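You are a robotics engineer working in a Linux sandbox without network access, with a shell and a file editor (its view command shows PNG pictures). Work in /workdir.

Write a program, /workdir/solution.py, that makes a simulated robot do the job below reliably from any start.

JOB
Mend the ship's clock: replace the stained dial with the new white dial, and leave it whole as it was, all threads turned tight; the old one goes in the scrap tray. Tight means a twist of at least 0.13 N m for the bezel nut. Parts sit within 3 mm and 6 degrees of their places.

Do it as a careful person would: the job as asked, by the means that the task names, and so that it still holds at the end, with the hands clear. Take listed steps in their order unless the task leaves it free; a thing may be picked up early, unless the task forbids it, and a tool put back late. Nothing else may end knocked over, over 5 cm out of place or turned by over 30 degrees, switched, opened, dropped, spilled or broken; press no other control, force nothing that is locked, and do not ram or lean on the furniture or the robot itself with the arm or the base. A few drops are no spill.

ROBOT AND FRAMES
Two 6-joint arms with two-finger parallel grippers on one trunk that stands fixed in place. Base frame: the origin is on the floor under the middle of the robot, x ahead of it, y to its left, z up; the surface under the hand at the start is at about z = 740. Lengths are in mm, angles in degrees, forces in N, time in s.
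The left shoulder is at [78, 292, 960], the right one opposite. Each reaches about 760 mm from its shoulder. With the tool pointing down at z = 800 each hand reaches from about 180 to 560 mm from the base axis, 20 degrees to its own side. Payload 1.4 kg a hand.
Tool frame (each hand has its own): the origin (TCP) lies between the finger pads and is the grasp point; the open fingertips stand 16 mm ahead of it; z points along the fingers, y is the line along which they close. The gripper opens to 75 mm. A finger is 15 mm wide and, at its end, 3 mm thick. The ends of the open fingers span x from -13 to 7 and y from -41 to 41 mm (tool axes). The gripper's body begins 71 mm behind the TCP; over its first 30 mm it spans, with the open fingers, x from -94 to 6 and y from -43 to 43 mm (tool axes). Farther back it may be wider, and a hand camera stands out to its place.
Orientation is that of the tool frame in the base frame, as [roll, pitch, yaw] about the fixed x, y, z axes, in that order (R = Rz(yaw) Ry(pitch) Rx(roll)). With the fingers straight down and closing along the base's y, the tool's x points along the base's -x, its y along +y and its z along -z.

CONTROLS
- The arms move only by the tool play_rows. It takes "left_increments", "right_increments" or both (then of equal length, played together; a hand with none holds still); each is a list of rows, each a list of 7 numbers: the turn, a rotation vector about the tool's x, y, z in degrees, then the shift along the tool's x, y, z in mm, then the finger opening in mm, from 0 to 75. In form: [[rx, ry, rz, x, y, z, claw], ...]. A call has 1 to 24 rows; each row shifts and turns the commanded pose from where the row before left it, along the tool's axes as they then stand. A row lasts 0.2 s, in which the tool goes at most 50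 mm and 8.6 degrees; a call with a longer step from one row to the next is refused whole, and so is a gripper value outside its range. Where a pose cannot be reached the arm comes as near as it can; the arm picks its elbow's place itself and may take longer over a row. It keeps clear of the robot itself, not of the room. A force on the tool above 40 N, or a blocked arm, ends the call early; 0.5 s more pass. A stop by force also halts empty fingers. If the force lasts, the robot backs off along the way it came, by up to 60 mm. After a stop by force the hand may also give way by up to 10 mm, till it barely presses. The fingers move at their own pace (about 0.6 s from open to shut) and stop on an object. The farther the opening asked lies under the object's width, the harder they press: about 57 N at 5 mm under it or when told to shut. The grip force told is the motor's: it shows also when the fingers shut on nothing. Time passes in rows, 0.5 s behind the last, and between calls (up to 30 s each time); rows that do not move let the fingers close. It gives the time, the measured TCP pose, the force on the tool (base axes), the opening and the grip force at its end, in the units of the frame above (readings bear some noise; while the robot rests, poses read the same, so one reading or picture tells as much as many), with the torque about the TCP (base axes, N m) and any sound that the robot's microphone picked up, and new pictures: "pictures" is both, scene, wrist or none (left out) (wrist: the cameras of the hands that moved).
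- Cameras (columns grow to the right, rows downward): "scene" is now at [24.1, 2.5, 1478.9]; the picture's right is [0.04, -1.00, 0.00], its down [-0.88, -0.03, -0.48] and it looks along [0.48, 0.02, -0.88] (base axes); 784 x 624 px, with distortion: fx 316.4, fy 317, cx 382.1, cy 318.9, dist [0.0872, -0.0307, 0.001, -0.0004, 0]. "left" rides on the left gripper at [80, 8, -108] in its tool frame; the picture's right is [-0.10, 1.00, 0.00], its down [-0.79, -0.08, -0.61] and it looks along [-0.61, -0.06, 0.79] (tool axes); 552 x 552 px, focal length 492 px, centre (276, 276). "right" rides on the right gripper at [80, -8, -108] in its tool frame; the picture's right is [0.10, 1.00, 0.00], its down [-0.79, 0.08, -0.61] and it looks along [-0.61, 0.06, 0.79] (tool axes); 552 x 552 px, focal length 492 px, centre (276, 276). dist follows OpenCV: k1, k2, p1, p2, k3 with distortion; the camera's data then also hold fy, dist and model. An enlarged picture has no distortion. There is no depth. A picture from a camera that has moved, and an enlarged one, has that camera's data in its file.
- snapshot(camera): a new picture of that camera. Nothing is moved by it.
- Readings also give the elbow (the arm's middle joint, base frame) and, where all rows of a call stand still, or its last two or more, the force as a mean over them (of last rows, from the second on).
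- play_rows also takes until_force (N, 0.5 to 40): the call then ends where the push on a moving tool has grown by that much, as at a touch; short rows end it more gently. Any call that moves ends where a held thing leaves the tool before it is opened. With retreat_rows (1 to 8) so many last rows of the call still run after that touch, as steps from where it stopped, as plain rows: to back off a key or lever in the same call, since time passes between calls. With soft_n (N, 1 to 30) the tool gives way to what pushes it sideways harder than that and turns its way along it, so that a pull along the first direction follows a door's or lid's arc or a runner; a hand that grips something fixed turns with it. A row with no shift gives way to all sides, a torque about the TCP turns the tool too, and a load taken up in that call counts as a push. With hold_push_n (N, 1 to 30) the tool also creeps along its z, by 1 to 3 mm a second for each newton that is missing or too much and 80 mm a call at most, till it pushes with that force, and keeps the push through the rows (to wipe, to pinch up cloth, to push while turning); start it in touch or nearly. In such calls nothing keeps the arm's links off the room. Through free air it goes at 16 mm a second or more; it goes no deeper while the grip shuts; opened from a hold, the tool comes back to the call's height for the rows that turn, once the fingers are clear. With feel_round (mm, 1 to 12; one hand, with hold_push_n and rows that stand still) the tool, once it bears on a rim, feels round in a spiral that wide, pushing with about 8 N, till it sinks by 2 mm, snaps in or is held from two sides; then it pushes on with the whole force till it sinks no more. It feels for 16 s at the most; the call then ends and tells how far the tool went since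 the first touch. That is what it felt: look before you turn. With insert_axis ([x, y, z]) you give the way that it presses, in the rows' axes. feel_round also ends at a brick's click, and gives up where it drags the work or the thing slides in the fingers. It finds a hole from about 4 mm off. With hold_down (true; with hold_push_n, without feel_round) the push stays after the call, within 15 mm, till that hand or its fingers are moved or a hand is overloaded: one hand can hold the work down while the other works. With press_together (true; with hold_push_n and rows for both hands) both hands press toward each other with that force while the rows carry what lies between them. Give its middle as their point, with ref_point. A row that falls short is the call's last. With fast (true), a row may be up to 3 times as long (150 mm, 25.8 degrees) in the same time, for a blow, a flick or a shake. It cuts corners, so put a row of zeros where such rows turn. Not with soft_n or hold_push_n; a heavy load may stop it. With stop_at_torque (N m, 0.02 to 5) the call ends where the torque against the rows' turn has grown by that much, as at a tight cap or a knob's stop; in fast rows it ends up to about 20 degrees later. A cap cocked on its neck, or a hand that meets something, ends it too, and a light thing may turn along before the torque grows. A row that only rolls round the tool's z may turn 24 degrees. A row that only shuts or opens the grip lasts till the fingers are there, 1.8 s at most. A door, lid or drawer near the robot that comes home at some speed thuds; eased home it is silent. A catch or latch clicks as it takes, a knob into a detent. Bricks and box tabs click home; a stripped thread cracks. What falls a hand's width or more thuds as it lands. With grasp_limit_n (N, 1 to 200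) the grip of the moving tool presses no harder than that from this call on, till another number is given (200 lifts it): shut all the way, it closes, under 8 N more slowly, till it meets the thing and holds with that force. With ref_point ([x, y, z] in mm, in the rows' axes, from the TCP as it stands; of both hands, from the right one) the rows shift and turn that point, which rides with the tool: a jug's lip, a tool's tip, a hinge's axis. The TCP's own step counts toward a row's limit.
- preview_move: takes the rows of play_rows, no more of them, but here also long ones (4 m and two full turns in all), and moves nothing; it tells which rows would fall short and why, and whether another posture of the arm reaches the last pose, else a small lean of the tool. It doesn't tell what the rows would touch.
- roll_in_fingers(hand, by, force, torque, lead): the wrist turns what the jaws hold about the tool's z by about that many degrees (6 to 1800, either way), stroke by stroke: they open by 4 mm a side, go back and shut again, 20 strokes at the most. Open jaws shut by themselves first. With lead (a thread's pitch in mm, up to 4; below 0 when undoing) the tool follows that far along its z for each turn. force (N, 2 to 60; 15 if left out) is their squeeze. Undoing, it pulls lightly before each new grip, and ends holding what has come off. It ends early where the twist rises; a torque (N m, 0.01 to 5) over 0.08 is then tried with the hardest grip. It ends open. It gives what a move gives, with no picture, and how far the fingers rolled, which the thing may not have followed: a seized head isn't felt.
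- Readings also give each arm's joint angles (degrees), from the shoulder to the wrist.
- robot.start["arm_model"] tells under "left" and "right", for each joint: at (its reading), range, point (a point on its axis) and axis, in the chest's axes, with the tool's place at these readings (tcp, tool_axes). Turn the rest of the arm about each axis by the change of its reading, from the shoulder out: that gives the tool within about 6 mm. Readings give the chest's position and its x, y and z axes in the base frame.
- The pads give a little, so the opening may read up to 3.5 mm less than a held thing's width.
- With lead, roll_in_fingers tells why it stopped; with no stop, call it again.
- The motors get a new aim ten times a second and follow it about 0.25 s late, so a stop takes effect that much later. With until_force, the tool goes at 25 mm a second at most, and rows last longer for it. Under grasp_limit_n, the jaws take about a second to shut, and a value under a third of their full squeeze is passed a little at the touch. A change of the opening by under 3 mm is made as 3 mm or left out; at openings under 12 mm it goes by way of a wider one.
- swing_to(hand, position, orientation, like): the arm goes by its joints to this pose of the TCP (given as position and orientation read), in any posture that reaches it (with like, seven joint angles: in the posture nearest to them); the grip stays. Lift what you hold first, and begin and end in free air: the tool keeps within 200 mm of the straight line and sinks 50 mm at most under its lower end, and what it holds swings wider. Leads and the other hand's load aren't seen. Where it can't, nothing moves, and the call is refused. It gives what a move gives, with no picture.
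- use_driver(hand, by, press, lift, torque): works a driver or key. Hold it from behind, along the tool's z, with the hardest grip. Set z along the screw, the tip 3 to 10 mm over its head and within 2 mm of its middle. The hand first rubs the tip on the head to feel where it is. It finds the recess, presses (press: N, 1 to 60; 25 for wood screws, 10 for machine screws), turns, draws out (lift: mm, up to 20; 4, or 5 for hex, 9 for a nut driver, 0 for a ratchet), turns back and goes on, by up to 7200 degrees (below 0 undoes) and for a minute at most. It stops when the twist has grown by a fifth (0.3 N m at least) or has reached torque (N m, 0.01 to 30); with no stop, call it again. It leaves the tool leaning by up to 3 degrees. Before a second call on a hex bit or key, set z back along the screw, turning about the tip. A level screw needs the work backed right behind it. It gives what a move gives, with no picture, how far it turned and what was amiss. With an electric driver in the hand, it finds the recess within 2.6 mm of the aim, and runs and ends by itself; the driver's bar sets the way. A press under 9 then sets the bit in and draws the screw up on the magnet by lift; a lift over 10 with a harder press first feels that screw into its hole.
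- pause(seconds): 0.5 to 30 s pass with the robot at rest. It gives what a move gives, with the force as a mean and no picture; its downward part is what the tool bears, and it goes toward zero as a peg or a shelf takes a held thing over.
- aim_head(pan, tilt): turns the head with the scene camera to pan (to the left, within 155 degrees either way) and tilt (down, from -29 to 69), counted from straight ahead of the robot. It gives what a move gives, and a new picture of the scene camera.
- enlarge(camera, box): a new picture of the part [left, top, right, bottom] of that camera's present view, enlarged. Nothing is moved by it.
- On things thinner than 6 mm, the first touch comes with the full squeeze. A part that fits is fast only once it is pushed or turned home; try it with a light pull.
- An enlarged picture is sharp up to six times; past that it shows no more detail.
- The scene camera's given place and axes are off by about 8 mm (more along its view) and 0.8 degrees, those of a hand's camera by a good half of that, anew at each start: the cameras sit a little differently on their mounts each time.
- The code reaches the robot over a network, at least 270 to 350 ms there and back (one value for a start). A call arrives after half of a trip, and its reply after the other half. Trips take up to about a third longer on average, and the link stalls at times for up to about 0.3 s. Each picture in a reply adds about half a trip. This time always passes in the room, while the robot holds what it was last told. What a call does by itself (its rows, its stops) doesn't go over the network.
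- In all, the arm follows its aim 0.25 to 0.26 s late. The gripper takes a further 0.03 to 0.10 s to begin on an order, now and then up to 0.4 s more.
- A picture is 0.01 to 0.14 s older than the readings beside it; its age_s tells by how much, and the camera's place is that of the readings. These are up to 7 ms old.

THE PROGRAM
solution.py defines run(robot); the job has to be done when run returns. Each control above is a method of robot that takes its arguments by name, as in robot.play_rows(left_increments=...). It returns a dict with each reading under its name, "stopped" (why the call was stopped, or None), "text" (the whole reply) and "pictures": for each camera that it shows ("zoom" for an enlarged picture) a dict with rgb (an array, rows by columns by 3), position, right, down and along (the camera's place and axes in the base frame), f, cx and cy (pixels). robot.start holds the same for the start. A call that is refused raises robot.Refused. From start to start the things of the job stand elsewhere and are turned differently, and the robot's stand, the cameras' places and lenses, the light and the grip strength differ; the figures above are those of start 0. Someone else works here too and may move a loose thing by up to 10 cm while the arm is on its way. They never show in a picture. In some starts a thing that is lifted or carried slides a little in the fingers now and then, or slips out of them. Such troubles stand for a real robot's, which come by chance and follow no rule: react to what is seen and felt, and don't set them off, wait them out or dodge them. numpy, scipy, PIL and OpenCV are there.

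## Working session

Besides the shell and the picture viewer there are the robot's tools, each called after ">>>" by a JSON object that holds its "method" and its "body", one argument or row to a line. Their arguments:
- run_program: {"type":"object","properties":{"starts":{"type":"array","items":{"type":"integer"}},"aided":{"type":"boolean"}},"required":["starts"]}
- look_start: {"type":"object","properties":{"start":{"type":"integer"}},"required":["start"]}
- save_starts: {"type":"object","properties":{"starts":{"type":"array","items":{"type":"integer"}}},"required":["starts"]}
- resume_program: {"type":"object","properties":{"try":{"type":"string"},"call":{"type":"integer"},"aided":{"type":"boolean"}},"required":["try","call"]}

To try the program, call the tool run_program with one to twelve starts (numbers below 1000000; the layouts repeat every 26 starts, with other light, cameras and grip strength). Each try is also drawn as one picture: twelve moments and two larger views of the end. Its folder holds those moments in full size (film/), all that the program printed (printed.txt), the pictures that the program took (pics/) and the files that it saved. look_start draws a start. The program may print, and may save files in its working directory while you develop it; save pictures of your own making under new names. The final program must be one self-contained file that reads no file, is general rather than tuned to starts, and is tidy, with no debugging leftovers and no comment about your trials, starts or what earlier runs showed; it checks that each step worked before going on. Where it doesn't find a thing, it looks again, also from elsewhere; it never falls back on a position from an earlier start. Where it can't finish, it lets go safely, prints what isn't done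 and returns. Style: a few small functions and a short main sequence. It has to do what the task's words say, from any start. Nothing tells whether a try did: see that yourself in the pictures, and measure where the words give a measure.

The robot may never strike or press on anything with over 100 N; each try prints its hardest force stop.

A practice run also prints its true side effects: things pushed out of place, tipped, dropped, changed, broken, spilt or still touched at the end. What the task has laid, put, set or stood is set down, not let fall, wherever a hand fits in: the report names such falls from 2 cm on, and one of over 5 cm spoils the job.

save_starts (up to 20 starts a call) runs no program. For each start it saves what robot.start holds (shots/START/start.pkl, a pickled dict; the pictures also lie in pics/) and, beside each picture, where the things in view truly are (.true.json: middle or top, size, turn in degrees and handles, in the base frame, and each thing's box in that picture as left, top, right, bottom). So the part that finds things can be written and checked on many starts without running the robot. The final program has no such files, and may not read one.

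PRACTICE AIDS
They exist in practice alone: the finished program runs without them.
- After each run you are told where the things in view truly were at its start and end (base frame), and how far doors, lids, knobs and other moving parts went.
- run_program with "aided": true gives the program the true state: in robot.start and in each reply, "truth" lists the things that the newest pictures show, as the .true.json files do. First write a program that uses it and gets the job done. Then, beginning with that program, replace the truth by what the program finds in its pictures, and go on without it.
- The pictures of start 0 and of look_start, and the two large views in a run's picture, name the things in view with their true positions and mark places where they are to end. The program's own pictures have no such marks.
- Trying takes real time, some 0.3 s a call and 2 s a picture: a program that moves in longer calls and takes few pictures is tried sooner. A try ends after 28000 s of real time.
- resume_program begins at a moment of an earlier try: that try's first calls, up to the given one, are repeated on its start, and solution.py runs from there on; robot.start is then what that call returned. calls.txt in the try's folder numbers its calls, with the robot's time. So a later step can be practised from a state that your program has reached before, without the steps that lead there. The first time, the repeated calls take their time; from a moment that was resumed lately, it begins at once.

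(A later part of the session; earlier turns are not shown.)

>>> {"method": "run_program", "body": {
  "starts": [98,85,89,82,87,90,81,86,80,91,100,88],
  "aided": true
}}

```text
start 98: the program ran to its end; ended at 1413 s after 533 calls; force stops 0; side effects: none; picture: runs/034_start98/film.png
truly, at the start (base frame, mm): clock case middle [435.0, 73.0, 783.0], turned -26.0 degrees; white dial middle [402.0, 293.0, 745.0], turned -73.0 degrees; glazed bezel middle [429.0, 59.0, 800.0], turned -26.0 degrees; hour hand middle [428.0, 77.0, 792.0], turned -26.0 degrees; minute hand middle [449.0, 69.0, 800.0], turned -26.0 degrees; bezel nut middle [504.0, 73.0, 822.0], turned -26.0 degrees; bezel nut middle [393.0, 127.0, 822.0], turned -26.0 degrees; bezel nut middle [402.0, 4.0, 822.0], turned -26.0 degrees; stained dial middle [434.0, 70.0, 789.0], turned -26.0 degrees; scrap tray middle [480.0, -232.0, 748.0], turned -90.0 degrees; steel clamp nut middle [280.0, 472.0, 747.0], turned -90.0 degrees; red lock knob middle [338.0, 472.0, 746.0], turned -90.0 degrees; rest saddle middle [417.0, 474.0, 759.0], turned -90.0 degrees; tailstock middle [508.0, 469.0, 780.0], turned -90.0 degrees
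truly, at the end (base frame, mm): clock case middle [435.0, 73.0, 783.0], turned -26.0 degrees; white dial middle [433.0, 70.0, 789.0], turned -26.0 degrees; glazed bezel middle [428.0, 60.0, 800.0], turned -26.0 degrees; hour hand middle [427.0, 77.0, 792.0], turned -26.0 degrees; minute hand middle [449.0, 68.0, 800.0], turned -26.0 degrees; bezel nut middle [503.0, 73.0, 822.0], turned 77.0 degrees; bezel nut middle [392.0, 127.0, 822.0], turned 96.0 degrees; bezel nut middle [401.0, 4.0, 822.0], turned -151.0 degrees; stained dial middle [483.0, -232.0, 749.0], turned -129.0 degrees; scrap tray top [480.0, -232.0, 744.0], turned -90.0 degrees; steel clamp nut middle [280.0, 472.0, 747.0], turned -90.0 degrees; red lock knob middle [338.0, 472.0, 746.0], turned -90.0 degrees; rest saddle middle [417.0, 474.0, 759.0], turned -90.0 degrees; tail runner middle [350.0, 582.0, 766.0], turned -90.0 degrees; scrap tray middle [480.0, -232.0, 748.0], turned -90.0 degrees; tailstock middle [508.0, 469.0, 780.0], turned -90.0 degrees
ALL DONE
calls 533 sim 1412.6 real 1949

start 85: the program ran to its end; ended at 1461 s after 580 calls; force stops 1, the hardest at 40 N; side effects: none; picture: runs/034_start85/film.png
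truly, at the start (base frame, mm): clock case middle [362.0, -40.0, 783.0], turned -114.0 degrees; white dial middle [446.0, 158.0, 745.0], turned -66.0 degrees; glazed bezel middle [348.0, -33.0, 800.0], turned -114.0 degrees; hour hand middle [365.0, -32.0, 792.0], turned -114.0 degrees; minute hand middle [358.0, -54.0, 800.0], turned -114.0 degrees; bezel nut middle [364.0, -108.0, 822.0], turned -114.0 degrees; bezel nut middle [414.0, 4.0, 822.0], turned -114.0 degrees; bezel nut middle [292.0, -8.0, 822.0], turned -114.0 degrees; stained dial middle [358.0, -38.0, 789.0], turned -114.0 degrees; scrap tray top [430.0, -232.0, 744.0], turned -90.0 degrees; scrap tray middle [430.0, -232.0, 748.0], turned -90.0 degrees; ship clock leaflet middle [648.0, 69.0, 873.0], turned -87.0 degrees; red lock knob middle [288.0, 472.0, 746.0], turned -90.0 degrees; rest saddle middle [367.0, 474.0, 759.0], turned -90.0 degrees
truly, at the end (base frame, mm): clock case middle [361.0, -40.0, 783.0], turned -114.0 degrees; white dial middle [358.0, -38.0, 789.0], turned -114.0 degrees; glazed bezel middle [347.0, -34.0, 800.0], turned -114.0 degrees; hour hand middle [364.0, -32.0, 792.0], turned -114.0 degrees; minute hand middle [357.0, -54.0, 800.0], turned -113.0 degrees; bezel nut middle [363.0, -108.0, 822.0], turned 5.0 degrees; bezel nut middle [414.0, 4.0, 822.0], turned 63.0 degrees; bezel nut middle [291.0, -9.0, 822.0], turned -44.0 degrees; stained dial middle [431.0, -230.0, 749.0], turned -141.0 degrees; scrap tray top [430.0, -232.0, 744.0], turned -90.0 degrees; red lock knob middle [288.0, 472.0, 746.0], turned -90.0 degrees; steel clamp nut middle [230.0, 472.0, 747.0], turned -90.0 degrees; rest saddle middle [367.0, 474.0, 759.0], turned -90.0 degrees;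 tail runner middle [300.0, 582.0, 766.0], turned -90.0 degrees; tailstock middle [458.0, 469.0, 780.0], turned -90.0 degrees; scrap tray middle [430.0, -232.0, 748.0], turned -90.0 degrees
ALL DONE
calls 580 sim 1461.3 real 2014

start 89: the program ran to its end; ended at 1434 s after 564 calls; force stops 0; side effects: none; picture: runs/034_start89/film.png
truly, at the start (base frame, mm): clock case middle [319.0, 55.0, 783.0], turned -63.0 degrees; white dial middle [438.0, 275.0, 745.0], turned -23.0 degrees; glazed bezel middle [305.0, 48.0, 800.0], turned -63.0 degrees; hour hand middle [315.0, 63.0, 792.0], turned -63.0 degrees; minute hand middle [327.0, 43.0, 800.0], turned -63.0 degrees; bezel nut middle [373.0, 14.0, 822.0], turned -63.0 degrees; bezel nut middle [318.0, 124.0, 822.0], turned -63.0 degrees; bezel nut middle [250.0, 21.0, 822.0], turned -63.0 degrees; stained dial middle [315.0, 54.0, 789.0], turned -63.0 degrees; scrap tray top [430.0, -182.0, 744.0], turned -90.0 degrees; scrap tray middle [430.0, -182.0, 748.0], turned -90.0 degrees; ship clock leaflet middle [703.0, 135.0, 873.0], turned -94.0 degrees; red lock knob middle [288.0, 522.0, 746.0], turned -90.0 degrees; rest saddle middle [367.0, 524.0, 759.0], turned -90.0 degrees; tailstock middle [458.0, 519.0, 780.0], turned -90.0 degrees
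truly, at the end (base frame, mm): clock case middle [319.0, 55.0, 783.0], turned -63.0 degrees; white dial middle [315.0, 53.0, 789.0], turned -62.0 degrees; glazed bezel middle [305.0, 48.0, 800.0], turned -62.0 degrees; hour hand middle [315.0, 63.0, 792.0], turned -64.0 degrees; minute hand middle [327.0, 43.0, 800.0], turned -63.0 degrees; bezel nut middle [373.0, 14.0, 822.0], turned 67.0 degrees; bezel nut middle [317.0, 123.0, 822.0], turned 48.0 degrees; bezel nut middle [251.0, 20.0, 822.0], turned 82.0 degrees; stained dial middle [436.0, -184.0, 749.0], turned -109.0 degrees; scrap tray top [430.0, -182.0, 744.0], turned -90.0 degrees; red lock knob middle [288.0, 522.0, 746.0], turned -90.0 degrees; steel clamp nut middle [230.0, 522.0, 747.0], turned -90.0 degrees; rest saddle middle [367.0, 524.0, 759.0], turned -90.0 degrees; tailstock middle [458.0, 519.0, 780.0], turned -90.0 degrees; scrap tray middle [430.0, -182.0, 748.0], turned -90.0 degrees; tail runner middle [300.0, 632.0, 766.0], turned -90.0 degrees
ALL DONE
calls 564 sim 1433.7 real 1974

start 82: the program ran to its end; ended at 1531 s after 584 calls; force stops 0; side effects: none; picture: runs/034_start82/film.png
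truly, at the start (base frame, mm): clock case middle [324.0, -9.0, 783.0], turned -130.0 degrees; white dial middle [431.0, 179.0, 745.0], turned -179.0 degrees; glazed bezel middle [313.0, 0.0, 800.0], turned -130.0 degrees; hour hand middle [330.0, -3.0, 792.0], turned -130.0 degrees; minute hand middle [317.0, -22.0, 800.0], turned -130.0 degrees; bezel nut middle [308.0, -76.0, 822.0], turned -130.0 degrees; bezel nut middle [387.0, 18.0, 822.0], turned -130.0 degrees; bezel nut middle [266.0, 40.0, 822.0], turned -130.0 degrees; stained dial middle [322.0, -7.0, 789.0], turned -130.0 degrees; scrap tray top [480.0, -232.0, 744.0], turned -90.0 degrees; scrap tray middle [480.0, -232.0, 748.0], turned -90.0 degrees; red lock knob middle [338.0, 472.0, 746.0], turned -90.0 degrees; steel clamp nut middle [280.0, 472.0, 747.0], turned -90.0 degrees; rest saddle middle [417.0, 474.0, 759.0], turned -90.0 degrees
truly, at the end (base frame, mm): clock case middle [324.0, -9.0, 783.0], turned -130.0 degrees; white dial middle [322.0, -7.0, 789.0], turned -130.0 degrees; glazed bezel middle [313.0, 0.0, 800.0], turned -129.0 degrees; hour hand middle [330.0, -2.0, 792.0], turned -129.0 degrees; minute hand middle [317.0, -22.0, 800.0], turned -129.0 degrees; bezel nut middle [308.0, -76.0, 822.0], turned 5.0 degrees; bezel nut middle [387.0, 19.0, 822.0], turned 36.0 degrees; bezel nut middle [265.0, 40.0, 822.0], turned 41.0 degrees; stained dial middle [484.0, -232.0, 749.0], turned -155.0 degrees; scrap tray top [480.0, -232.0, 744.0], turned -90.0 degrees; steel clamp nut middle [280.0, 472.0, 747.0], turned -90.0 degrees; red lock knob middle [338.0, 472.0, 746.0], turned -90.0 degrees; rest saddle middle [417.0, 474.0, 759.0], turned -90.0 degrees; tail runner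 middle [350.0, 582.0, 766.0], turned -90.0 degrees; tailstock middle [508.0, 469.0, 780.0], turned -90.0 degrees; scrap tray middle [480.0, -232.0, 748.0], turned -90.0 degrees
ALL DONE
calls 584 sim 1530.9 real 2405

start 87: the program ran to its end; ended at 2128 s after 763 calls; force stops 0; side effects: none; picture: runs/034_start87/film.png
truly, at the start (base frame, mm): clock case middle [407.0, 48.0, 783.0], turned -48.0 degrees; white dial middle [389.0, 374.0, 745.0], turned 149.0 degrees; glazed bezel middle [395.0, 38.0, 800.0], turned -48.0 degrees; hour hand middle [401.0, 54.0, 792.0], turned -48.0 degrees; minute hand middle [418.0, 38.0, 800.0], turned -48.0 degrees; bezel nut middle [470.0, 22.0, 822.0], turned -48.0 degrees; bezel nut middle [388.0, 114.0, 822.0], turned -48.0 degrees; bezel nut middle [350.0, -3.0, 822.0], turned -48.0 degrees; stained dial middle [404.0, 45.0, 789.0], turned -48.0 degrees; scrap tray top [430.0, -182.0, 744.0], turned -90.0 degrees; scrap tray middle [430.0, -182.0, 748.0], turned -90.0 degrees; ship clock leaflet middle [693.0, -6.0, 873.0], turned -97.0 degrees
truly, at the end (base frame, mm): clock case middle [407.0, 47.0, 783.0], turned -49.0 degrees; white dial middle [404.0, 45.0, 789.0], turned -49.0 degrees; glazed bezel middle [412.0, 41.0, 800.0], turned 71.0 degrees; hour hand middle [401.0, 54.0, 792.0], turned -48.0 degrees; minute hand middle [418.0, 38.0, 800.0], turned -49.0 degrees; bezel nut middle [470.0, 21.0, 822.0], turned 9.0 degrees; bezel nut middle [389.0, 113.0, 822.0], turned 92.0 degrees; bezel nut middle [349.0, -3.0, 822.0], turned 115.0 degrees; stained dial middle [432.0, -182.0, 749.0], turned -35.0 degrees; scrap tray top [430.0, -182.0, 744.0], turned -90.0 degrees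; red lock knob middle [288.0, 522.0, 746.0], turned -90.0 degrees; steel clamp nut middle [230.0, 522.0, 747.0], turned -90.0 degrees; rest saddle middle [367.0, 524.0, 759.0], turned -90.0 degrees; tailstock middle [458.0, 519.0, 780.0], turned -90.0 degrees; tail runner middle [300.0, 632.0, 766.0], turned -90.0 degrees; scrap tray middle [430.0, -182.0, 748.0], turned -90.0 degrees
ALL DONE
calls 763 sim 2127.9 real 3613

start 90: the program ran to its end; ended at 1732 s after 652 calls; force stops 0; side effects: none; picture: runs/034_start90/film.png
truly, at the start (base frame, mm): clock case middle [440.0, 74.0, 783.0], turned -71.0 degrees; white dial middle [562.0, 251.0, 745.0], turned -4.0 degrees; glazed bezel middle [425.0, 69.0, 800.0], turned -71.0 degrees; hour hand middle [437.0, 82.0, 792.0], turned -71.0 degrees; minute hand middle [446.0, 61.0, 800.0], turned -71.0 degrees; bezel nut middle [488.0, 26.0, 822.0], turned -71.0 degrees; bezel nut middle [448.0, 142.0, 822.0], turned -71.0 degrees; bezel nut middle [367.0, 49.0, 822.0], turned -71.0 degrees; stained dial middle [436.0, 73.0, 789.0], turned -71.0 degrees; scrap tray top [530.0, -182.0, 744.0], turned -90.0 degrees; scrap tray middle [530.0, -182.0, 748.0], turned -90.0 degrees; steel clamp nut middle [330.0, 522.0, 747.0], turned -90.0 degrees; red lock knob middle [388.0, 522.0, 746.0], turned -90.0 degrees
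truly, at the end (base frame, mm): clock case middle [439.0, 75.0, 783.0], turned -71.0 degrees; white dial middle [436.0, 74.0, 789.0], turned -71.0 degrees; glazed bezel middle [424.0, 70.0, 800.0], turned -71.0 degrees; hour hand middle [436.0, 83.0, 792.0], turned -70.0 degrees; minute hand middle [446.0, 62.0, 800.0], turned -69.0 degrees; bezel nut middle [487.0, 27.0, 822.0], turned -134.0 degrees; bezel nut middle [447.0, 143.0, 822.0], turned 104.0 degrees; bezel nut middle [367.0, 50.0, 822.0], turned 71.0 degrees; stained dial middle [532.0, -180.0, 749.0], turned -56.0 degrees; scrap tray top [530.0, -182.0, 744.0], turned -90.0 degrees; steel clamp nut middle [330.0, 522.0, 747.0], turned -90.0 degrees; rest saddle middle [467.0, 524.0, 759.0], turned -90.0 degrees; tail runner middle [400.0, 632.0, 766.0], turned -90.0 degrees; scrap tray middle [530.0, -182.0, 748.0], turned -90.0 degrees; tailstock middle [558.0, 519.0, 780.0], turned -90.0 degrees; step chuck middle [400.0, 747.0, 766.0], turned -90.0 degrees
ALL DONE
calls 652 sim 1731.6 real 2962

start 81: the program ran to its end; ended at 957 s after 293 calls; force stops 0; side effects: none; picture: runs/034_start81/film.png
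truly, at the start (base frame, mm): clock case middle [390.0, 44.0, 783.0], turned -43.0 degrees; white dial middle [395.0, 244.0, 745.0], turned 92.0 degrees; glazed bezel middle [380.0, 33.0, 800.0], turned -43.0 degrees; hour hand middle [384.0, 50.0, 792.0], turned -43.0 degrees; minute hand middle [402.0, 36.0, 800.0], turned -43.0 degrees; bezel nut middle [456.0, 24.0, 822.0], turned -43.0 degrees; bezel nut middle [366.0, 108.0, 822.0], turned -43.0 degrees; bezel nut middle [338.0, -12.0, 822.0], turned -43.0 degrees; stained dial middle [388.0, 41.0, 789.0], turned -43.0 degrees; scrap tray top [530.0, -182.0, 744.0], turned -90.0 degrees; scrap tray middle [530.0, -182.0, 748.0], turned -90.0 degrees; steel clamp nut middle [330.0, 522.0, 747.0], turned -90.0 degrees; red lock knob middle [388.0, 522.0, 746.0], turned -90.0 degrees; rest saddle middle [467.0, 524.0, 759.0], turned -90.0 degrees; ship clock leaflet middle [763.0, 82.0, 873.0], turned -102.0 degrees
truly, at the end (base frame, mm): clock case middle [390.0, 44.0, 783.0], turned -42.0 degrees; white dial middle [395.0, 244.0, 745.0], turned 92.0 degrees; glazed bezel middle [323.0, -42.0, 788.0], turned -54.0 degrees; hour hand middle [384.0, 50.0, 792.0], turned -42.0 degrees; minute hand middle [403.0, 36.0, 800.0], turned -42.0 degrees; bezel nut middle [328.0, 145.0, 746.0], turned -168.0 degrees; bezel nut middle [314.0, 194.0, 746.0], turned 147.0 degrees; bezel nut middle [321.0, -56.0, 746.0], turned 81.0 degrees; stained dial middle [388.0, 42.0, 789.0], turned -42.0 degrees; scrap tray top [530.0, -182.0, 744.0], turned -90.0 degrees; steel clamp nut middle [330.0, 522.0, 747.0], turned -90.0 degrees; red lock knob middle [388.0, 522.0, 746.0], turned -90.0 degrees; rest saddle middle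 [467.0, 524.0, 759.0], turned -90.0 degrees; tail runner middle [400.0, 632.0, 766.0], turned -90.0 degrees; scrap tray middle [530.0, -182.0, 748.0], turned -90.0 degrees; tailstock middle [558.0, 519.0, 780.0], turned -90.0 degrees
GAVE UP take_off has failed for the bezel
calls 293 sim 957.2 real 2403

start 86: the program ran to its end; ended at 1543 s after 586 calls; force stops 0; side effects: none; picture: runs/034_start86/film.png
truly, at the start (base frame, mm): clock case middle [373.0, 98.0, 783.0], turned -56.0 degrees; white dial middle [345.0, 285.0, 745.0], turned 19.0 degrees; glazed bezel middle [360.0, 89.0, 800.0], turned -56.0 degrees; hour hand middle [368.0, 105.0, 792.0], turned -56.0 degrees; minute hand middle [382.0, 87.0, 800.0], turned -56.0 degrees; bezel nut middle [432.0, 63.0, 822.0], turned -56.0 degrees; bezel nut middle [364.0, 165.0, 822.0], turned -56.0 degrees; bezel nut middle [309.0, 55.0, 822.0], turned -56.0 degrees; stained dial middle [370.0, 96.0, 789.0], turned -56.0 degrees; scrap tray top [430.0, -182.0, 744.0], turned -90.0 degrees; scrap tray middle [430.0, -182.0, 748.0], turned -90.0 degrees; ship clock leaflet middle [655.0, 151.0, 873.0], turned -78.0 degrees; red lock knob middle [288.0, 522.0, 746.0], turned -90.0 degrees; steel clamp nut middle [230.0, 522.0, 747.0], turned -90.0 degrees; rest saddle middle [367.0, 524.0, 759.0], turned -90.0 degrees
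truly, at the end (base frame, mm): clock case middle [373.0, 97.0, 783.0], turned -56.0 degrees; white dial middle [370.0, 96.0, 789.0], turned -56.0 degrees; glazed bezel middle [360.0, 89.0, 800.0], turned -56.0 degrees; hour hand middle [368.0, 105.0, 792.0], turned -57.0 degrees; minute hand middle [382.0, 86.0, 800.0], turned -56.0 degrees; bezel nut middle [432.0, 63.0, 822.0], turned 107.0 degrees; bezel nut middle [363.0, 165.0, 822.0], turned 114.0 degrees; bezel nut middle [309.0, 54.0, 822.0], turned 87.0 degrees; stained dial middle [431.0, -183.0, 749.0], turned -35.0 degrees; scrap tray top [430.0, -182.0, 744.0], turned -90.0 degrees; red lock knob middle [288.0, 522.0, 746.0], turned -90.0 degrees; steel clamp nut middle [230.0, 522.0, 747.0], turned -90.0 degrees; rest saddle middle [367.0, 524.0, 759.0], turned -90.0 degrees; tailstock middle [458.0, 519.0, 780.0], turned -90.0 degrees; tail runner middle [300.0, 632.0, 766.0], turned -90.0 degrees; scrap tray middle [430.0, -182.0, 748.0], turned -90.0 degrees
ALL DONE
calls 586 sim 1542.9 real 2330

start 80: the program ran to its end; ended at 1824 s after 611 calls; force stops 0; side effects: none; picture: runs/034_start80/film.png
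truly, at the start (base frame, mm): clock case middle [390.0, 77.0, 783.0], turned -51.0 degrees; white dial middle [293.0, 304.0, 745.0], turned 162.0 degrees; glazed bezel middle [378.0, 67.0, 800.0], turned -51.0 degrees; hour hand middle [385.0, 83.0, 792.0], turned -51.0 degrees; minute hand middle [401.0, 67.0, 800.0], turned -51.0 degrees; bezel nut middle [452.0, 48.0, 822.0], turned -51.0 degrees; bezel nut middle [374.0, 143.0, 822.0], turned -51.0 degrees; bezel nut middle [331.0, 28.0, 822.0], turned -51.0 degrees; stained dial middle [387.0, 74.0, 789.0], turned -51.0 degrees; scrap tray middle [430.0, -182.0, 748.0], turned -90.0 degrees; red lock knob middle [288.0, 522.0, 746.0], turned -90.0 degrees; rest saddle middle [367.0, 524.0, 759.0], turned -90.0 degrees; steel clamp nut middle [230.0, 522.0, 747.0], turned -90.0 degrees; ship clock leaflet middle [663.0, 86.0, 873.0], turned -103.0 degrees; tailstock middle [458.0, 519.0, 780.0], turned -90.0 degrees
truly, at the end (base frame, mm): clock case middle [390.0, 76.0, 783.0], turned -50.0 degrees; white dial middle [387.0, 73.0, 789.0], turned -50.0 degrees; glazed bezel middle [490.0, 260.0, 756.0], turned -33.0 degrees; hour hand middle [368.0, 107.0, 797.0], turned -66.0 degrees; minute hand middle [273.0, -35.0, 744.0], turned -85.0 degrees; bezel nut middle [337.0, -40.0, 746.0], turned 102.0 degrees; bezel nut middle [378.0, 194.0, 746.0], turned 161.0 degrees; bezel nut middle [313.0, 166.0, 746.0], turned 179.0 degrees; stained dial middle [437.0, -178.0, 749.0], turned -36.0 degrees; scrap tray top [430.0, -182.0, 744.0], turned -90.0 degrees; red lock knob middle [288.0, 522.0, 746.0], turned -90.0 degrees; steel clamp nut middle [230.0, 522.0, 747.0], turned -90.0 degrees; rest saddle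 middle [367.0, 524.0, 759.0], turned -90.0 degrees; tailstock middle [458.0, 519.0, 780.0], turned -90.0 degrees; tail runner middle [300.0, 632.0, 766.0], turned -90.0 degrees; scrap tray middle [430.0, -182.0, 748.0], turned -90.0 degrees
GAVE UP install has failed for the hour hand
calls 611 sim 1823.9 real 2781

start 91: the program ran to its end; ended at 1897 s after 571 calls; force stops 0; side effects: none; picture: runs/034_start91/film.png
truly, at the start (base frame, mm): clock case middle [452.0, 47.0, 783.0], turned -89.0 degrees; white dial middle [395.0, 257.0, 745.0], turned 110.0 degrees; glazed bezel middle [437.0, 47.0, 800.0], turned -89.0 degrees; hour hand middle [452.0, 56.0, 792.0], turned -89.0 degrees; minute hand middle [455.0, 32.0, 800.0], turned -89.0 degrees; bezel nut middle [484.0, -14.0, 822.0], turned -89.0 degrees; bezel nut middle [481.0, 109.0, 822.0], turned -89.0 degrees; bezel nut middle [376.0, 45.0, 822.0], turned -89.0 degrees; stained dial middle [449.0, 47.0, 789.0], turned -89.0 degrees; scrap tray top [430.0, -182.0, 744.0], turned -90.0 degrees; scrap tray middle [430.0, -182.0, 748.0], turned -90.0 degrees; ship clock leaflet middle [671.0, 48.0, 873.0], turned -94.0 degrees
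truly, at the end (base frame, mm): clock case middle [452.0, 47.0, 783.0], turned -88.0 degrees; white dial middle [395.0, 257.0, 745.0], turned 110.0 degrees; glazed bezel middle [281.0, 128.0, 756.0], turned -33.0 degrees; hour hand middle [447.0, 9.0, 794.0], turned 169.0 degrees; minute hand middle [311.0, -81.0, 744.0], turned -94.0 degrees; bezel nut middle [383.0, -60.0, 746.0], turned 16.0 degrees; bezel nut middle [464.0, 167.0, 746.0], turned 128.0 degrees; bezel nut middle [330.0, 13.0, 746.0], turned 85.0 degrees; stained dial middle [449.0, 47.0, 789.0], turned -88.0 degrees; scrap tray top [430.0, -182.0, 744.0], turned -90.0 degrees; red lock knob middle [288.0, 522.0, 746.0], turned -90.0 degrees; steel clamp nut middle [230.0, 522.0, 747.0], turned -90.0 degrees; rest saddle middle [367.0, 524.0, 759.0], turned -90.0 degrees; tailstock middle [458.0, 519.0, 780.0], turned -90.0 degrees; scrap tray middle [430.0, -182.0, 748.0], turned -90.0 degrees; tail runner middle [300.0, 632.0, 766.0], turned -90.0 degrees
GAVE UP take_off has failed for the hour hand
calls 571 sim 1896.9 real 3024

start 100: the program ran to its end; ended at 1810 s after 711 calls; force stops 0; side effects: none; picture: runs/034_start100/film.png
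truly, at the start (base frame, mm): clock case middle [370.0, 48.0, 783.0], turned -74.0 degrees; white dial middle [432.0, 277.0, 745.0], turned -8.0 degrees; glazed bezel middle [355.0, 44.0, 800.0], turned -74.0 degrees; hour hand middle [368.0, 57.0, 792.0], turned -74.0 degrees; minute hand middle [376.0, 35.0, 800.0], turned -74.0 degrees; bezel nut middle [415.0, -3.0, 822.0], turned -74.0 degrees; bezel nut middle [382.0, 116.0, 822.0], turned -74.0 degrees; bezel nut middle [296.0, 28.0, 822.0], turned -74.0 degrees; stained dial middle [366.0, 47.0, 789.0], turned -74.0 degrees; scrap tray middle [430.0, -182.0, 748.0], turned -90.0 degrees; ship clock leaflet middle [657.0, 7.0, 873.0], turned -92.0 degrees; red lock knob middle [288.0, 522.0, 746.0], turned -90.0 degrees
truly, at the end (base frame, mm): clock case middle [370.0, 49.0, 783.0], turned -74.0 degrees; white dial middle [366.0, 48.0, 789.0], turned -74.0 degrees; glazed bezel middle [355.0, 45.0, 800.0], turned -74.0 degrees; hour hand middle [367.0, 58.0, 792.0], turned -74.0 degrees; minute hand middle [376.0, 36.0, 800.0], turned -73.0 degrees; bezel nut middle [416.0, -2.0, 822.0], turned 156.0 degrees; bezel nut middle [382.0, 117.0, 822.0], turned 72.0 degrees; bezel nut middle [296.0, 28.0, 822.0], turned -126.0 degrees; stained dial middle [439.0, -178.0, 749.0], turned -95.0 degrees; scrap tray top [430.0, -182.0, 744.0], turned -90.0 degrees; red lock knob middle [288.0, 522.0, 746.0], turned -90.0 degrees; steel clamp nut middle [230.0, 522.0, 747.0], turned -90.0 degrees; rest saddle middle [367.0, 524.0, 759.0], turned -90.0 degrees; tailstock middle [458.0, 519.0, 780.0], turned -90.0 degrees; tail runner middle [300.0, 632.0, 766.0], turned -90.0 degrees; scrap tray middle [430.0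, -182.0, 748.0], turned -90.0 degrees
ALL DONE
calls 711 sim 1810.1 real 2862

start 88: the program ran to its end; ended at 1286 s after 439 calls; force stops 0; side effects: none; picture: runs/034_start88/film.png
truly, at the start (base frame, mm): clock case middle [367.0, 73.0, 783.0], turned -91.0 degrees; white dial middle [581.0, 212.0, 745.0], turned -98.0 degrees; glazed bezel middle [352.0, 73.0, 800.0], turned -91.0 degrees; hour hand middle [367.0, 82.0, 792.0], turned -91.0 degrees; minute hand middle [369.0, 58.0, 800.0], turned -91.0 degrees; bezel nut middle [396.0, 11.0, 822.0], turned -91.0 degrees; bezel nut middle [398.0, 134.0, 822.0], turned -91.0 degrees; bezel nut middle [290.0, 74.0, 822.0], turned -91.0 degrees; stained dial middle [363.0, 73.0, 789.0], turned -91.0 degrees; scrap tray top [480.0, -232.0, 744.0], turned -90.0 degrees; red lock knob middle [338.0, 472.0, 746.0], turned -90.0 degrees; steel clamp nut middle [280.0, 472.0, 747.0], turned -90.0 degrees; rest saddle middle [417.0, 474.0, 759.0], turned -90.0 degrees; scrap tray middle [480.0, -232.0, 748.0], turned -90.0 degrees; tailstock middle [508.0, 469.0, 780.0], turned -90.0 degrees; tail runner middle [350.0, 582.0, 766.0], turned -90.0 degrees
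truly, at the end (base frame, mm): clock case middle [366.0, 74.0, 783.0], turned -91.0 degrees; white dial middle [363.0, 74.0, 789.0], turned -92.0 degrees; glazed bezel middle [499.0, 197.0, 760.0], turned -35.0 degrees; hour hand middle [381.0, 62.0, 790.0], turned -65.0 degrees; minute hand middle [355.0, 224.0, 744.0], turned -52.0 degrees; bezel nut middle [324.0, -44.0, 746.0], turned 78.0 degrees; bezel nut middle [483.0, 195.0, 747.0], turned 102.0 degrees; bezel nut middle [479.0, 258.0, 746.0], turned 123.0 degrees; stained dial middle [482.0, -234.0, 749.0], turned -73.0 degrees; scrap tray top [480.0, -232.0, 744.0], turned -90.0 degrees; steel clamp nut middle [280.0, 472.0, 747.0], turned -90.0 degrees; red lock knob middle [338.0, 472.0, 746.0], turned -90.0 degrees; rest saddle middle [417.0, 474.0, 759.0], turned -90.0 degrees; tail runner middle [350.0, 582.0, 766.0], turned -90.0 degrees; tailstock middle [508.0, 469.0, 780.0], turned -90.0 degrees; scrap tray middle [480.0, -232.0, 748.0], turned -90.0 degrees
GAVE UP install has failed for the hour hand
calls 439 sim 1285.7 real 2971
```

```bash
cd /workdir; for s in 98 85 89 82 87 90 81 86 80 91 100 88; do echo "== $s"; grep -E "^[a-z_]+: |GAVE|DROPPED|STACKED|agree" runs/034_start$s/log.txt | sed -E 's/ head .*aim-read/ aim-read/; s/ F \[.*//' | cut -c1-130 | uniq -c; done
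```

```text
== 98
      1 [165 462s 573r] STACKED [('hour hand', [489, 225, 744], -32, 0), ('minute hand', [509, 215, 753], -29, 0)]
== 85
      1 take_off: stopped in row 1 (right hand): the force on the tool passed its limit at 40 N (the readings are from after the stop); th
== 89
      1 [181 486s 571r] STACKED [('hour hand', [312, 270, 744], -27, 0), ('minute hand', [334, 264, 753], -16, 0)]
      1 install: the white dial is not in its place
== 82
      1 take_off: a pose was out of reach
      1 [107 356s 422r] before agree tip [277.33 369.08 226.58] aim-read [2.93 0.49 8.43]
      1 [108 357s 423r] after agree tip [279.64 369.62 234.89] aim-read [0.23 0.99 0.13]
      1 [236 613s 688r] DROPPED white dial [381.8   97.15]
      1 install: dropped on purpose
== 87
      1 install: the white dial is not in its place
      1 [238 624s 721r] DROPPED white dial [377.3  162.69]
      1 install: dropped on purpose
      1 install: the fingers have missed the white dial
      1 [482 1249s 2062r] DROPPED bezel [384.74 155.19]
      1 install: dropped on purpose
      2 install: the fingers have missed the bezel
== 90
      1 take_off: the bezel does not come up
      1 [232 608s 729r] DROPPED stained dial [377.66 -39.63]
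      1 scrap: dropped on purpose
      1 [288 753s 1195r] DROPPED white dial [309.49  63.15]
      1 install: dropped on purpose
== 81
      1 [121 386s 459r] DROPPED bezel [347.93 -78.02]
      1 take_off: dropped on purpose
      6 take_off: the fingers have missed the bezel
      1 [291 951s 2399r] GAVE UP take_off has failed for the bezel
== 86
      1 take_off: a pose was out of reach
      1 [107 352s 426r] before agree tip [276.14 367.97 231.61] aim-read [3.96 1.51 3.32]
      1 [108 353s 426r] after agree tip [279.46 370.1  234.96] aim-read [ 0.76 -0.59  0.02]
      1 [235 602s 717r] DROPPED white dial [435.06 208.75]
      1 install: dropped on purpose
== 80
      1 [147 421s 511r] DROPPED minute hand [400.7   54.05]
      1 take_off: dropped on purpose
      1 [294 737s 886r] DROPPED hour hand [369.26  82.66]
      1 install: dropped on purpose
      1 install: the hour hand is not in its place
      1 install: no grip serves for the minute hand
      1 install: the hour hand is not in its place
      3 install: the hour hand is lost
      1 [610 1817s 2778r] GAVE UP install has failed for the hour hand
== 91
      1 [188 513s 620r] DROPPED hour hand [474.66  32.9 ]
      1 take_off: dropped on purpose
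      6 take_off: the hour hand is lost
      1 [570 1890s 3021r] GAVE UP take_off has failed for the hour hand
== 100
      1 [146 415s 522r] DROPPED minute hand [357.24  86.87]
      1 take_off: dropped on purpose
      1 [226 580s 732r] DROPPED stained dial [366.47   7.07]
      1 scrap: dropped on purpose
      1 [367 901s 1437r] DROPPED minute hand [384.26  48.49]
      1 install: dropped on purpose
      1 install: stopped in row 11 (left hand): the held thing left the tool; the commanded pose is now the measured one
      1 screw_on: the fingers do not get down beside the bezel nut
      1 screw_on: the bezel nut is not in its place
      1 screw_on: a pose was out of reach
      1 [640 1616s 2561r] before agree tip [282.66 369.07 242.35] aim-read [-2.34  0.34 -7.23]
      1 [641 1617s 2562r] after agree tip [280.53 369.63 235.38] aim-read [-0.34 -0.16 -0.33]
== 88
      1 [116 367s 428r] DROPPED bezel [390.2   65.22]
      1 take_off: dropped on purpose
      1 [323 968s 2592r] DROPPED hour hand [388.57  54.24]
      1 install: dropped on purpose
      1 install: the fingers do not get down beside the hour hand
      5 install: no grip serves for the hour hand
      1 [438 1272s 2965r] GAVE UP install has failed for the hour hand
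```

```bash
cd /workdir && for s in 81 80 91 88; do echo "== $s"; grep -E "SEEK" runs/034_start$s/log.txt | cut -c1-200 | tail -8; done; cat lg.sh
```

```text
== 81
[124 393s 622r] SEEK bezel [335.52 -34.42 783.02] yaw -56 tilt 43 ASTRAY [('glazed bezel', [323, -42, 788], -54, 44), ('bezel nut', [328, 145, 746], -168, 0), ('bezel nut', [314, 194, 746], 147, 0), (
[201 612s 1312r] SEEK bezel [335.42 -34.77 781.78] yaw 173 tilt 41 ASTRAY [('glazed bezel', [323, -42, 788], -54, 44), ('bezel nut', [328, 145, 746], -168, 0), ('bezel nut', [314, 194, 746], 147, 0), 
[214 669s 1640r] SEEK bezel [336.49 -33.05 782.97] yaw 52 tilt 43 ASTRAY [('glazed bezel', [323, -42, 788], -54, 44), ('bezel nut', [328, 145, 746], -168, 0), ('bezel nut', [314, 194, 746], 147, 0), (
[227 726s 1878r] SEEK bezel [336.22 -33.25 782.4 ] yaw -56 tilt 43 ASTRAY [('glazed bezel', [323, -42, 788], -54, 44), ('bezel nut', [328, 145, 746], -168, 0), ('bezel nut', [314, 194, 746], 147, 0), 
[268 844s 2195r] SEEK bezel [336.37 -33.35 782.3 ] yaw 49 tilt 43 ASTRAY [('glazed bezel', [323, -42, 788], -54, 44), ('bezel nut', [328, 145, 746], -168, 0), ('bezel nut', [314, 194, 746], 147, 0), (
[281 900s 2363r] SEEK bezel [335.8  -34.16 781.76] yaw 172 tilt 42 ASTRAY [('glazed bezel', [323, -42, 788], -54, 44), ('bezel nut', [328, 145, 746], -168, 0), ('bezel nut', [314, 194, 746], 147, 0), 
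== 80
[231 599s 726r] SEEK scrap tray [ 439.4  -176.59  738.54] yaw 2 tilt 1  [('scrap tray', [430, -182, 748], -90, 0)]
[239 615s 748r] SEEK scrap tray [ 439.02 -181.5   740.44] yaw 2 tilt 1  [('scrap tray', [430, -182, 748], -90, 0)]
[242 623s 756r] SEEK white dial [293.55 313.6  738.2 ] yaw 164 tilt 1  [('white dial', [293, 304, 745], 162, 0)]
[346 931s 1378r] SEEK hour hand [268.86 -22.95 741.04] yaw -46 tilt 15 ASTRAY [('hour hand', [368, 107, 797], -66, 90)]
[416 1170s 1790r] SEEK hour hand [377.45 103.84 791.72] yaw 115 tilt 91 ASTRAY [('hour hand', [368, 107, 797], -66, 90)]
[477 1377s 2152r] SEEK hour hand [377.45 103.84 791.72] yaw 115 tilt 91 ASTRAY [('hour hand', [368, 107, 797], -66, 90)]
[554 1616s 2496r] SEEK hour hand [377.45 103.84 791.72] yaw 115 tilt 91 ASTRAY [('hour hand', [368, 107, 797], -66, 90)]
[610 1817s 2778r] SEEK hour hand [377.45 103.84 791.72] yaw 115 tilt 91 ASTRAY [('hour hand', [368, 107, 797], -66, 90)]
== 91
[248 753s 1233r] SEEK hour hand [458.26  57.74 870.43] yaw -34 tilt 1  [('hour hand', [447, 9, 794], 169, 90)]
[325 1013s 1753r] SEEK hour hand [458.26  57.74 870.43] yaw -34 tilt 1  [('hour hand', [447, 9, 794], 169, 90)]
[381 1223s 2125r] SEEK hour hand [458.26  57.74 870.43] yaw -34 tilt 1  [('hour hand', [447, 9, 794], 169, 90)]
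[437 1427s 2447r] SEEK hour hand [458.26  57.74 870.43] yaw -34 tilt 1  [('hour hand', [447, 9, 794], 169, 90)]
[514 1683s 2791r] SEEK hour hand [458.26  57.74 870.43] yaw -34 tilt 1  [('hour hand', [447, 9, 794], 169, 90)]
[570 1890s 3021r] SEEK hour hand [458.26  57.74 870.43] yaw -34 tilt 1  [('hour hand', [447, 9, 794], 169, 90)]
== 88
[268 842s 2434r] SEEK scrap tray [ 472.09 -238.07  739.  ] yaw -1 tilt 1  [('scrap tray', [480, -232, 748], -90, 0)]
[271 851s 2442r] SEEK white dial [578.21 215.69 739.98] yaw -99 tilt 1  [('white dial', [581, 212, 745], -98, 0)]
[332 984s 2622r] SEEK hour hand [384.38  54.47 795.51] yaw 148 tilt 179 ASTRAY [('hour hand', [381, 62, 790], -65, 180)]
[375 1109s 2809r] SEEK hour hand [383.51  51.7  794.6 ] yaw 148 tilt 178 ASTRAY [('hour hand', [381, 62, 790], -65, 180)]
[385 1136s 2836r] SEEK hour hand [383.21  51.96 794.59] yaw 148 tilt 178 ASTRAY [('hour hand', [381, 62, 790], -65, 180)]
[395 1163s 2865r] SEEK hour hand [383.86  51.44 794.61] yaw 148 tilt 178 ASTRAY [('hour hand', [381, 62, 790], -65, 180)]
[428 1244s 2936r] SEEK hour hand [383.48  51.67 794.6 ] yaw 148 tilt 178 ASTRAY [('hour hand', [381, 62, 790], -65, 180)]
[438 1272s 2964r] SEEK hour hand [383.52  51.77 794.61] yaw 148 tilt 178 ASTRAY [('hour hand', [381, 62, 790], -65, 180)]
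#!/bin/bash
# lg.sh run from to [fits]
awk -v a=$2 -v b=$3 'match($0,/^ *\[([0-9]+) /){n=substr($0,RSTART,RLENGTH); gsub(/[^0-9]/,"",n); n+=0} match($0,/fit@[0-9]+/){n=substr($0,RSTART+4,RLENGTH-4)+0} n>=a && n<=b' runs/$1/log.txt | { if [ -z "$4" ]; then grep -v 'fit@'; else cat; fi; } | grep -v '  stroke' | sed -E 's/ +/ /g; s/\[ /[/g; s/ [0-9]+s [0-9]+r\]/]/; s/ T \[[^]]*\]//; s/; the commanded pose.*//' | cut -c1-${W:-200}
```

```bash
cd /workdir && cat ov.py; W=170 ./lg.sh 034_start81 121 140 1; for s in 80 91 88; do echo == $s; grep -E "visit hour" runs/034_start$s/log.txt | sed -E 's/ [0-9]+s [0-9]+r//' | head -12 | cut -c1-60 | tr '\n' ';'; done
```

```text
import sys,pickle,cv2,numpy as np
# ov.py run cols size n1 n2 ... : pictures of calls (with fit overlays); 'a-b' ranges; prefix r = raw
st,log,F=pickle.load(open(f'runs/{sys.argv[1]}/log.pkl','rb')); cols,sz=int(sys.argv[2]),int(sys.argv[3]); ims=[]
for a in sys.argv[4:]:
    raw=a[0]=='r'; a=a.lstrip('r'); ns=range(int(a.split('-')[0]),int(a.split('-')[-1])+1)
    for n in ns:
        if n>len(log): continue
        for c,p in log[n-1][2]['pictures'].items():
            im=cv2.imdecode(p['rgb'],1)[...,::-1].copy(); k=sz/max(im.shape[:2]); im=cv2.resize(im,None,fx=k,fy=k,interpolation=cv2.INTER_AREA if k<1 else cv2.INTER_CUBIC); t=str(n)
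            for j,f in enumerate([f for f in F if f['n']==n and not raw]):
                t+=' q%.2f'%f['q']
                for u,o in zip((f['uv']+.5)*k-.5,f['ok']):
                    if abs(u).max()<3000: cv2.circle(im,tuple(int(x*16) for x in u),14 if o else 8,[(255,0,255),(0,0,255),(255,255,0)][j%3] if o else (128,128,128),-1,cv2.LINE_AA,4)
            c=np.zeros((sz,sz,3),np.uint8); c[:im.shape[0],:im.shape[1]]=im; cv2.putText(c,t,(5,18),0,.55,(0,0,255),2); ims.append(c)
cols=min(cols,len(ims))
while len(ims)%cols: ims.append(ims[0]*0)
cv2.imwrite('tmp/a.png',np.vstack([np.hstack(ims[i:i+cols]) for i in range(0,len(ims),cols)]))
[121] DROPPED bezel [347.93 -78.02]
take_off: dropped on purpose
 fit@124 q=0.32 n=400 [-18.35 18.75 21.41 23.26 0.17 -0.05]
 fit@124 q=0.81 n=377 [-0.18 8.51 18.07 28.06 40.75 -12.77]
 fit@124 q=0.81 n=377 [-0.06 0.01 0. 0. 0.01 -0.03]
 fit@124 q=0.81 n=376 [-0.14 0.04 0.02 -0.05 -0.06 -0.1 ]
 fit@124 q=0.51 n=373 [-0.63 6.31 10.18 -10.38 25.79 -6.33]
 fit@124 q=0.80 n=373 [-0.27 3.06 8.27 -2.47 13.96 -8.62]
 fit@124 q=0.77 n=374 [-0.15 0.1 0.04 -0.09 0.07 -0.26]
 fit@124 q=0.39 n=389 [-0.28 -18.55 15.89 21.04 -6.14 -36.75]
 fit@124 q=0.49 n=363 [-0.09 1.13 -1.28 -0.39 8.83 7.07]
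 fit@124 q=0.47 n=387 [-15.92 -0.26 0.33 -0.25 0.77 0.83]
 fit@124 q=0.48 n=364 [-0.04 -17.56 15.33 -20. 2.31 -29.33]
 fit@124 q=0.48 n=374 [-0.34 0.55 -0.61 0.52 7.74 4.75]
 fit@124 q=0.50 n=380 [-5.54 -0.13 -0.13 0.2 -0.63 -0.35]
 fit@124 q=0.65 n=330 [-0.52 -6.31 -11.04 15.14 29.02 -13.29]
 fit@124 q=0.81 n=371 [1.41 -1.42 -0.79 11.44 10.56 -1.48]
 fit@124 q=0.76 n=373 [0.5 -0.25 0.02 0.42 0.54 0.49]
 fit@124 q=0.71 n=331 [-0.48 -6.26 -11.1 -22.64 31.09 -14.35]
 fit@124 q=0.80 n=370 [1.43 -1.44 -0.71 9.21 8.55 -0.46]
 fit@124 q=0.76 n=373 [0.58 -0.29 0.01 0.44 0.51 0.59]
 fit@124 q=0.40 n=384 [-0.17 29.02 -5.33 11.42 29.82 -1.53]
 fit@124 q=0.53 n=377 [-0.23 -2.76 -1.89 3.34 5.13 -7.41]
 fit@124 q=0.61 n=363 [-3.08 1.33 -3.03 1.55 -3.26 -3.79]
 fit@124 q=0.40 n=390 [-0.74 22.12 -13.19 -19.55 31.73 1.24]
 fit@124 q=0.73 n=375 [-0.6 3.74 0.85 7.72 8.64 -15.54]
 fit@124 q=0.80 n=376 [-3.78 0.15 0.11 -0.13 0.01 -0.51]
 fit@124 q=0.27 n=401 [0.46 27.53 -0.41 16.55 -5.51 11.06]
 fit@124 q=0.30 n=402 [-0.3 5.84 1.04 -4.93 7.39 -4.89]
 fit@124 q=0.30 n=401 [0.14 0.55 1.08 -1.84 0.36 -0.61]
 fit@124 q=0.30 n=345 [-0.75 19.84 4.86 31.85 31.81 19.17]
 fit@124 q=0.40 n=352 [0.39 3.62 1.65 -6.21 8.2 -6.74]
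 fit@124 q=0.40 n=352 [0.15 -0.04 0.04 0.02 -0.08 0.01]
 fit@124 q=0.25 n=377 [-0.75 9.86 19.78 42.8 7.11 9.27]
 fit@124 q=0.36 n=350 [-0.68 6.29 3.86 1.38 11.57 -12.28]
 fit@124 q=0.34 n=348 [-0.29 0.41 0.35 -0.29 0.6 -0.8 ]
 fit@124 q=0.29 n=343 [0.76 13.1 16.18 11.7 15.51 -1.22]
 fit@124 q=0.35 n=347 [-0.3 1.89 5.1 -5.07 2.67 -0.94]
 fit@124 q=0.35 n=347 [-0.2 0.32 0.19 -0.26 0.07 -0.48]
 fit@124 q=0.33 n=360 [-0.24 -5.59 30.48 25.68 -20.75 -19.74]
 fit@124 q=0.33 n=362 [0.01 -0.54 4.8 -1.71 8.45 -2.73]
 fit@124 q=0.34 n=394 [-26.46 -0.33 -0.27 1.36 -0.23 -1.03]
 fit@124 q=0.33 n=350 [-0.06 -6.2 30. 0.22 -9.55 -29.88]
 fit@124 q=0.39 n=350 [0.38 0.86 3.62 -4.19 4.78 2.8 ]
 fit@124 q=0.40 n=353 [0.22 -0.1 -0.25 -0.16 1.84 -0.94]
[124] visit bezel -> 0.7388245396994895
[124] SEEK bezel [335.52 -34.42 783.02] yaw -56 tilt 43 ASTRAY [('glazed bezel', [323, -42, 788], -54, 44), ('bezel nut', [328, 145, 746], -168, 0), ('bezel nut', [314, 1
 fit@126 q=0.79 n=130 [-120.68 2.93 1.52 2.05 -0.75 -3.1 ]
 fit@128 q=0.78 n=126 [-0.81 0.19 1.66 -0.17 0.9 -1.21]
take_off: the fingers have missed the bezel
 fit@138 q=0.98 n=108 [1.43 -0.11 4.96 0. 0.04 0.2 ]
 fit@139 q=0.84 n=1023 [-0.13 -0.72 0.01 0.15 0.23 -0.66 0.58 0.03 0.03]
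== 80
[302] visit hour hand -> 0.0;[304] visit hour hand -> 0.0;[308] visit hour hand -> 0.0;[310] visit hour hand -> 0.0;[312] visit hour hand -> 0.0;[315] visit hour hand -> 0.0;[318] visit hour hand -> 0.0;[320] visit hour hand -> 0.5596698055173335;[322] visit hour hand -> 0.0;[324] visit hour hand -> 0.0;[327] visit hour hand -> 0.0;[330] visit hour hand -> 0.0;== 91
[196] visit hour hand -> 0.0;[198] visit hour hand -> 0.0;[202] visit hour hand -> 0.0;[204] visit hour hand -> 0.0;[206] visit hour hand -> 0.0;[208] visit hour hand -> 0.0;[210] visit hour hand -> 0.0;[213] visit hour hand -> 0.0;[215] visit hour hand -> 0.0;[217] visit hour hand -> 0.0;[220] visit hour hand -> 0.0;[222] visit hour hand -> 0.0;== 88
[332] visit hour hand -> 0.736324050272475;[375] visit hour hand -> 0.751542432318391;[385] visit hour hand -> 0.7569343022547783;[395] visit hour hand -> 0.7317591506039864;[428] visit hour hand -> 0.7621498604944206;[438] visit hour hand -> 0.7154449420640165;
```

```bash
cd /workdir && python ov.py 034_start81 3 380 r124 r126 r128; cp tmp/a.png tmp/b1.png; python ov.py 034_start80 3 380 r300 r302 r304; cp tmp/a.png tmp/b2.png; python ov.py 034_start91 3 380 r194 r196 r198;  cp tmp/a.png tmp/b3.png; python ov.py 034_start88 3 380 r332 r334 r335 r337 r338 r336 r339 r340; python - <<'E'
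import cv2,numpy as np
ims=[cv2.imread(f'/workdir/tmp/{n}.png')[:380] for n in ('b1','b2','b3','a')]
ims=[np.pad(i,((0,0),(0,1140-i.shape[1]),(0,0))) for i in ims]
cv2.imwrite('/workdir/tmp/a.png',np.vstack(ims))
E
W=170 ./lg.sh 034_start88 332 350 | head -20
```

```text
[332] visit hour hand -> 0.736324050272475
[332] SEEK hour hand [384.38 54.47 795.51] yaw 148 tilt 179 ASTRAY [('hour hand', [381, 62, 790], -65, 180)]
[341] touch tip [383.23 55.77 60.92] head -209.9 z [21.69 -13.92] aim-read [-1.91 -1.97 -32.01] F [-1.5, -3.2, 10.4] w 23.4 1.1
install: the fingers do not get down beside the hour hand
[349] visit scrap tray -> 0.9681659650956699
```

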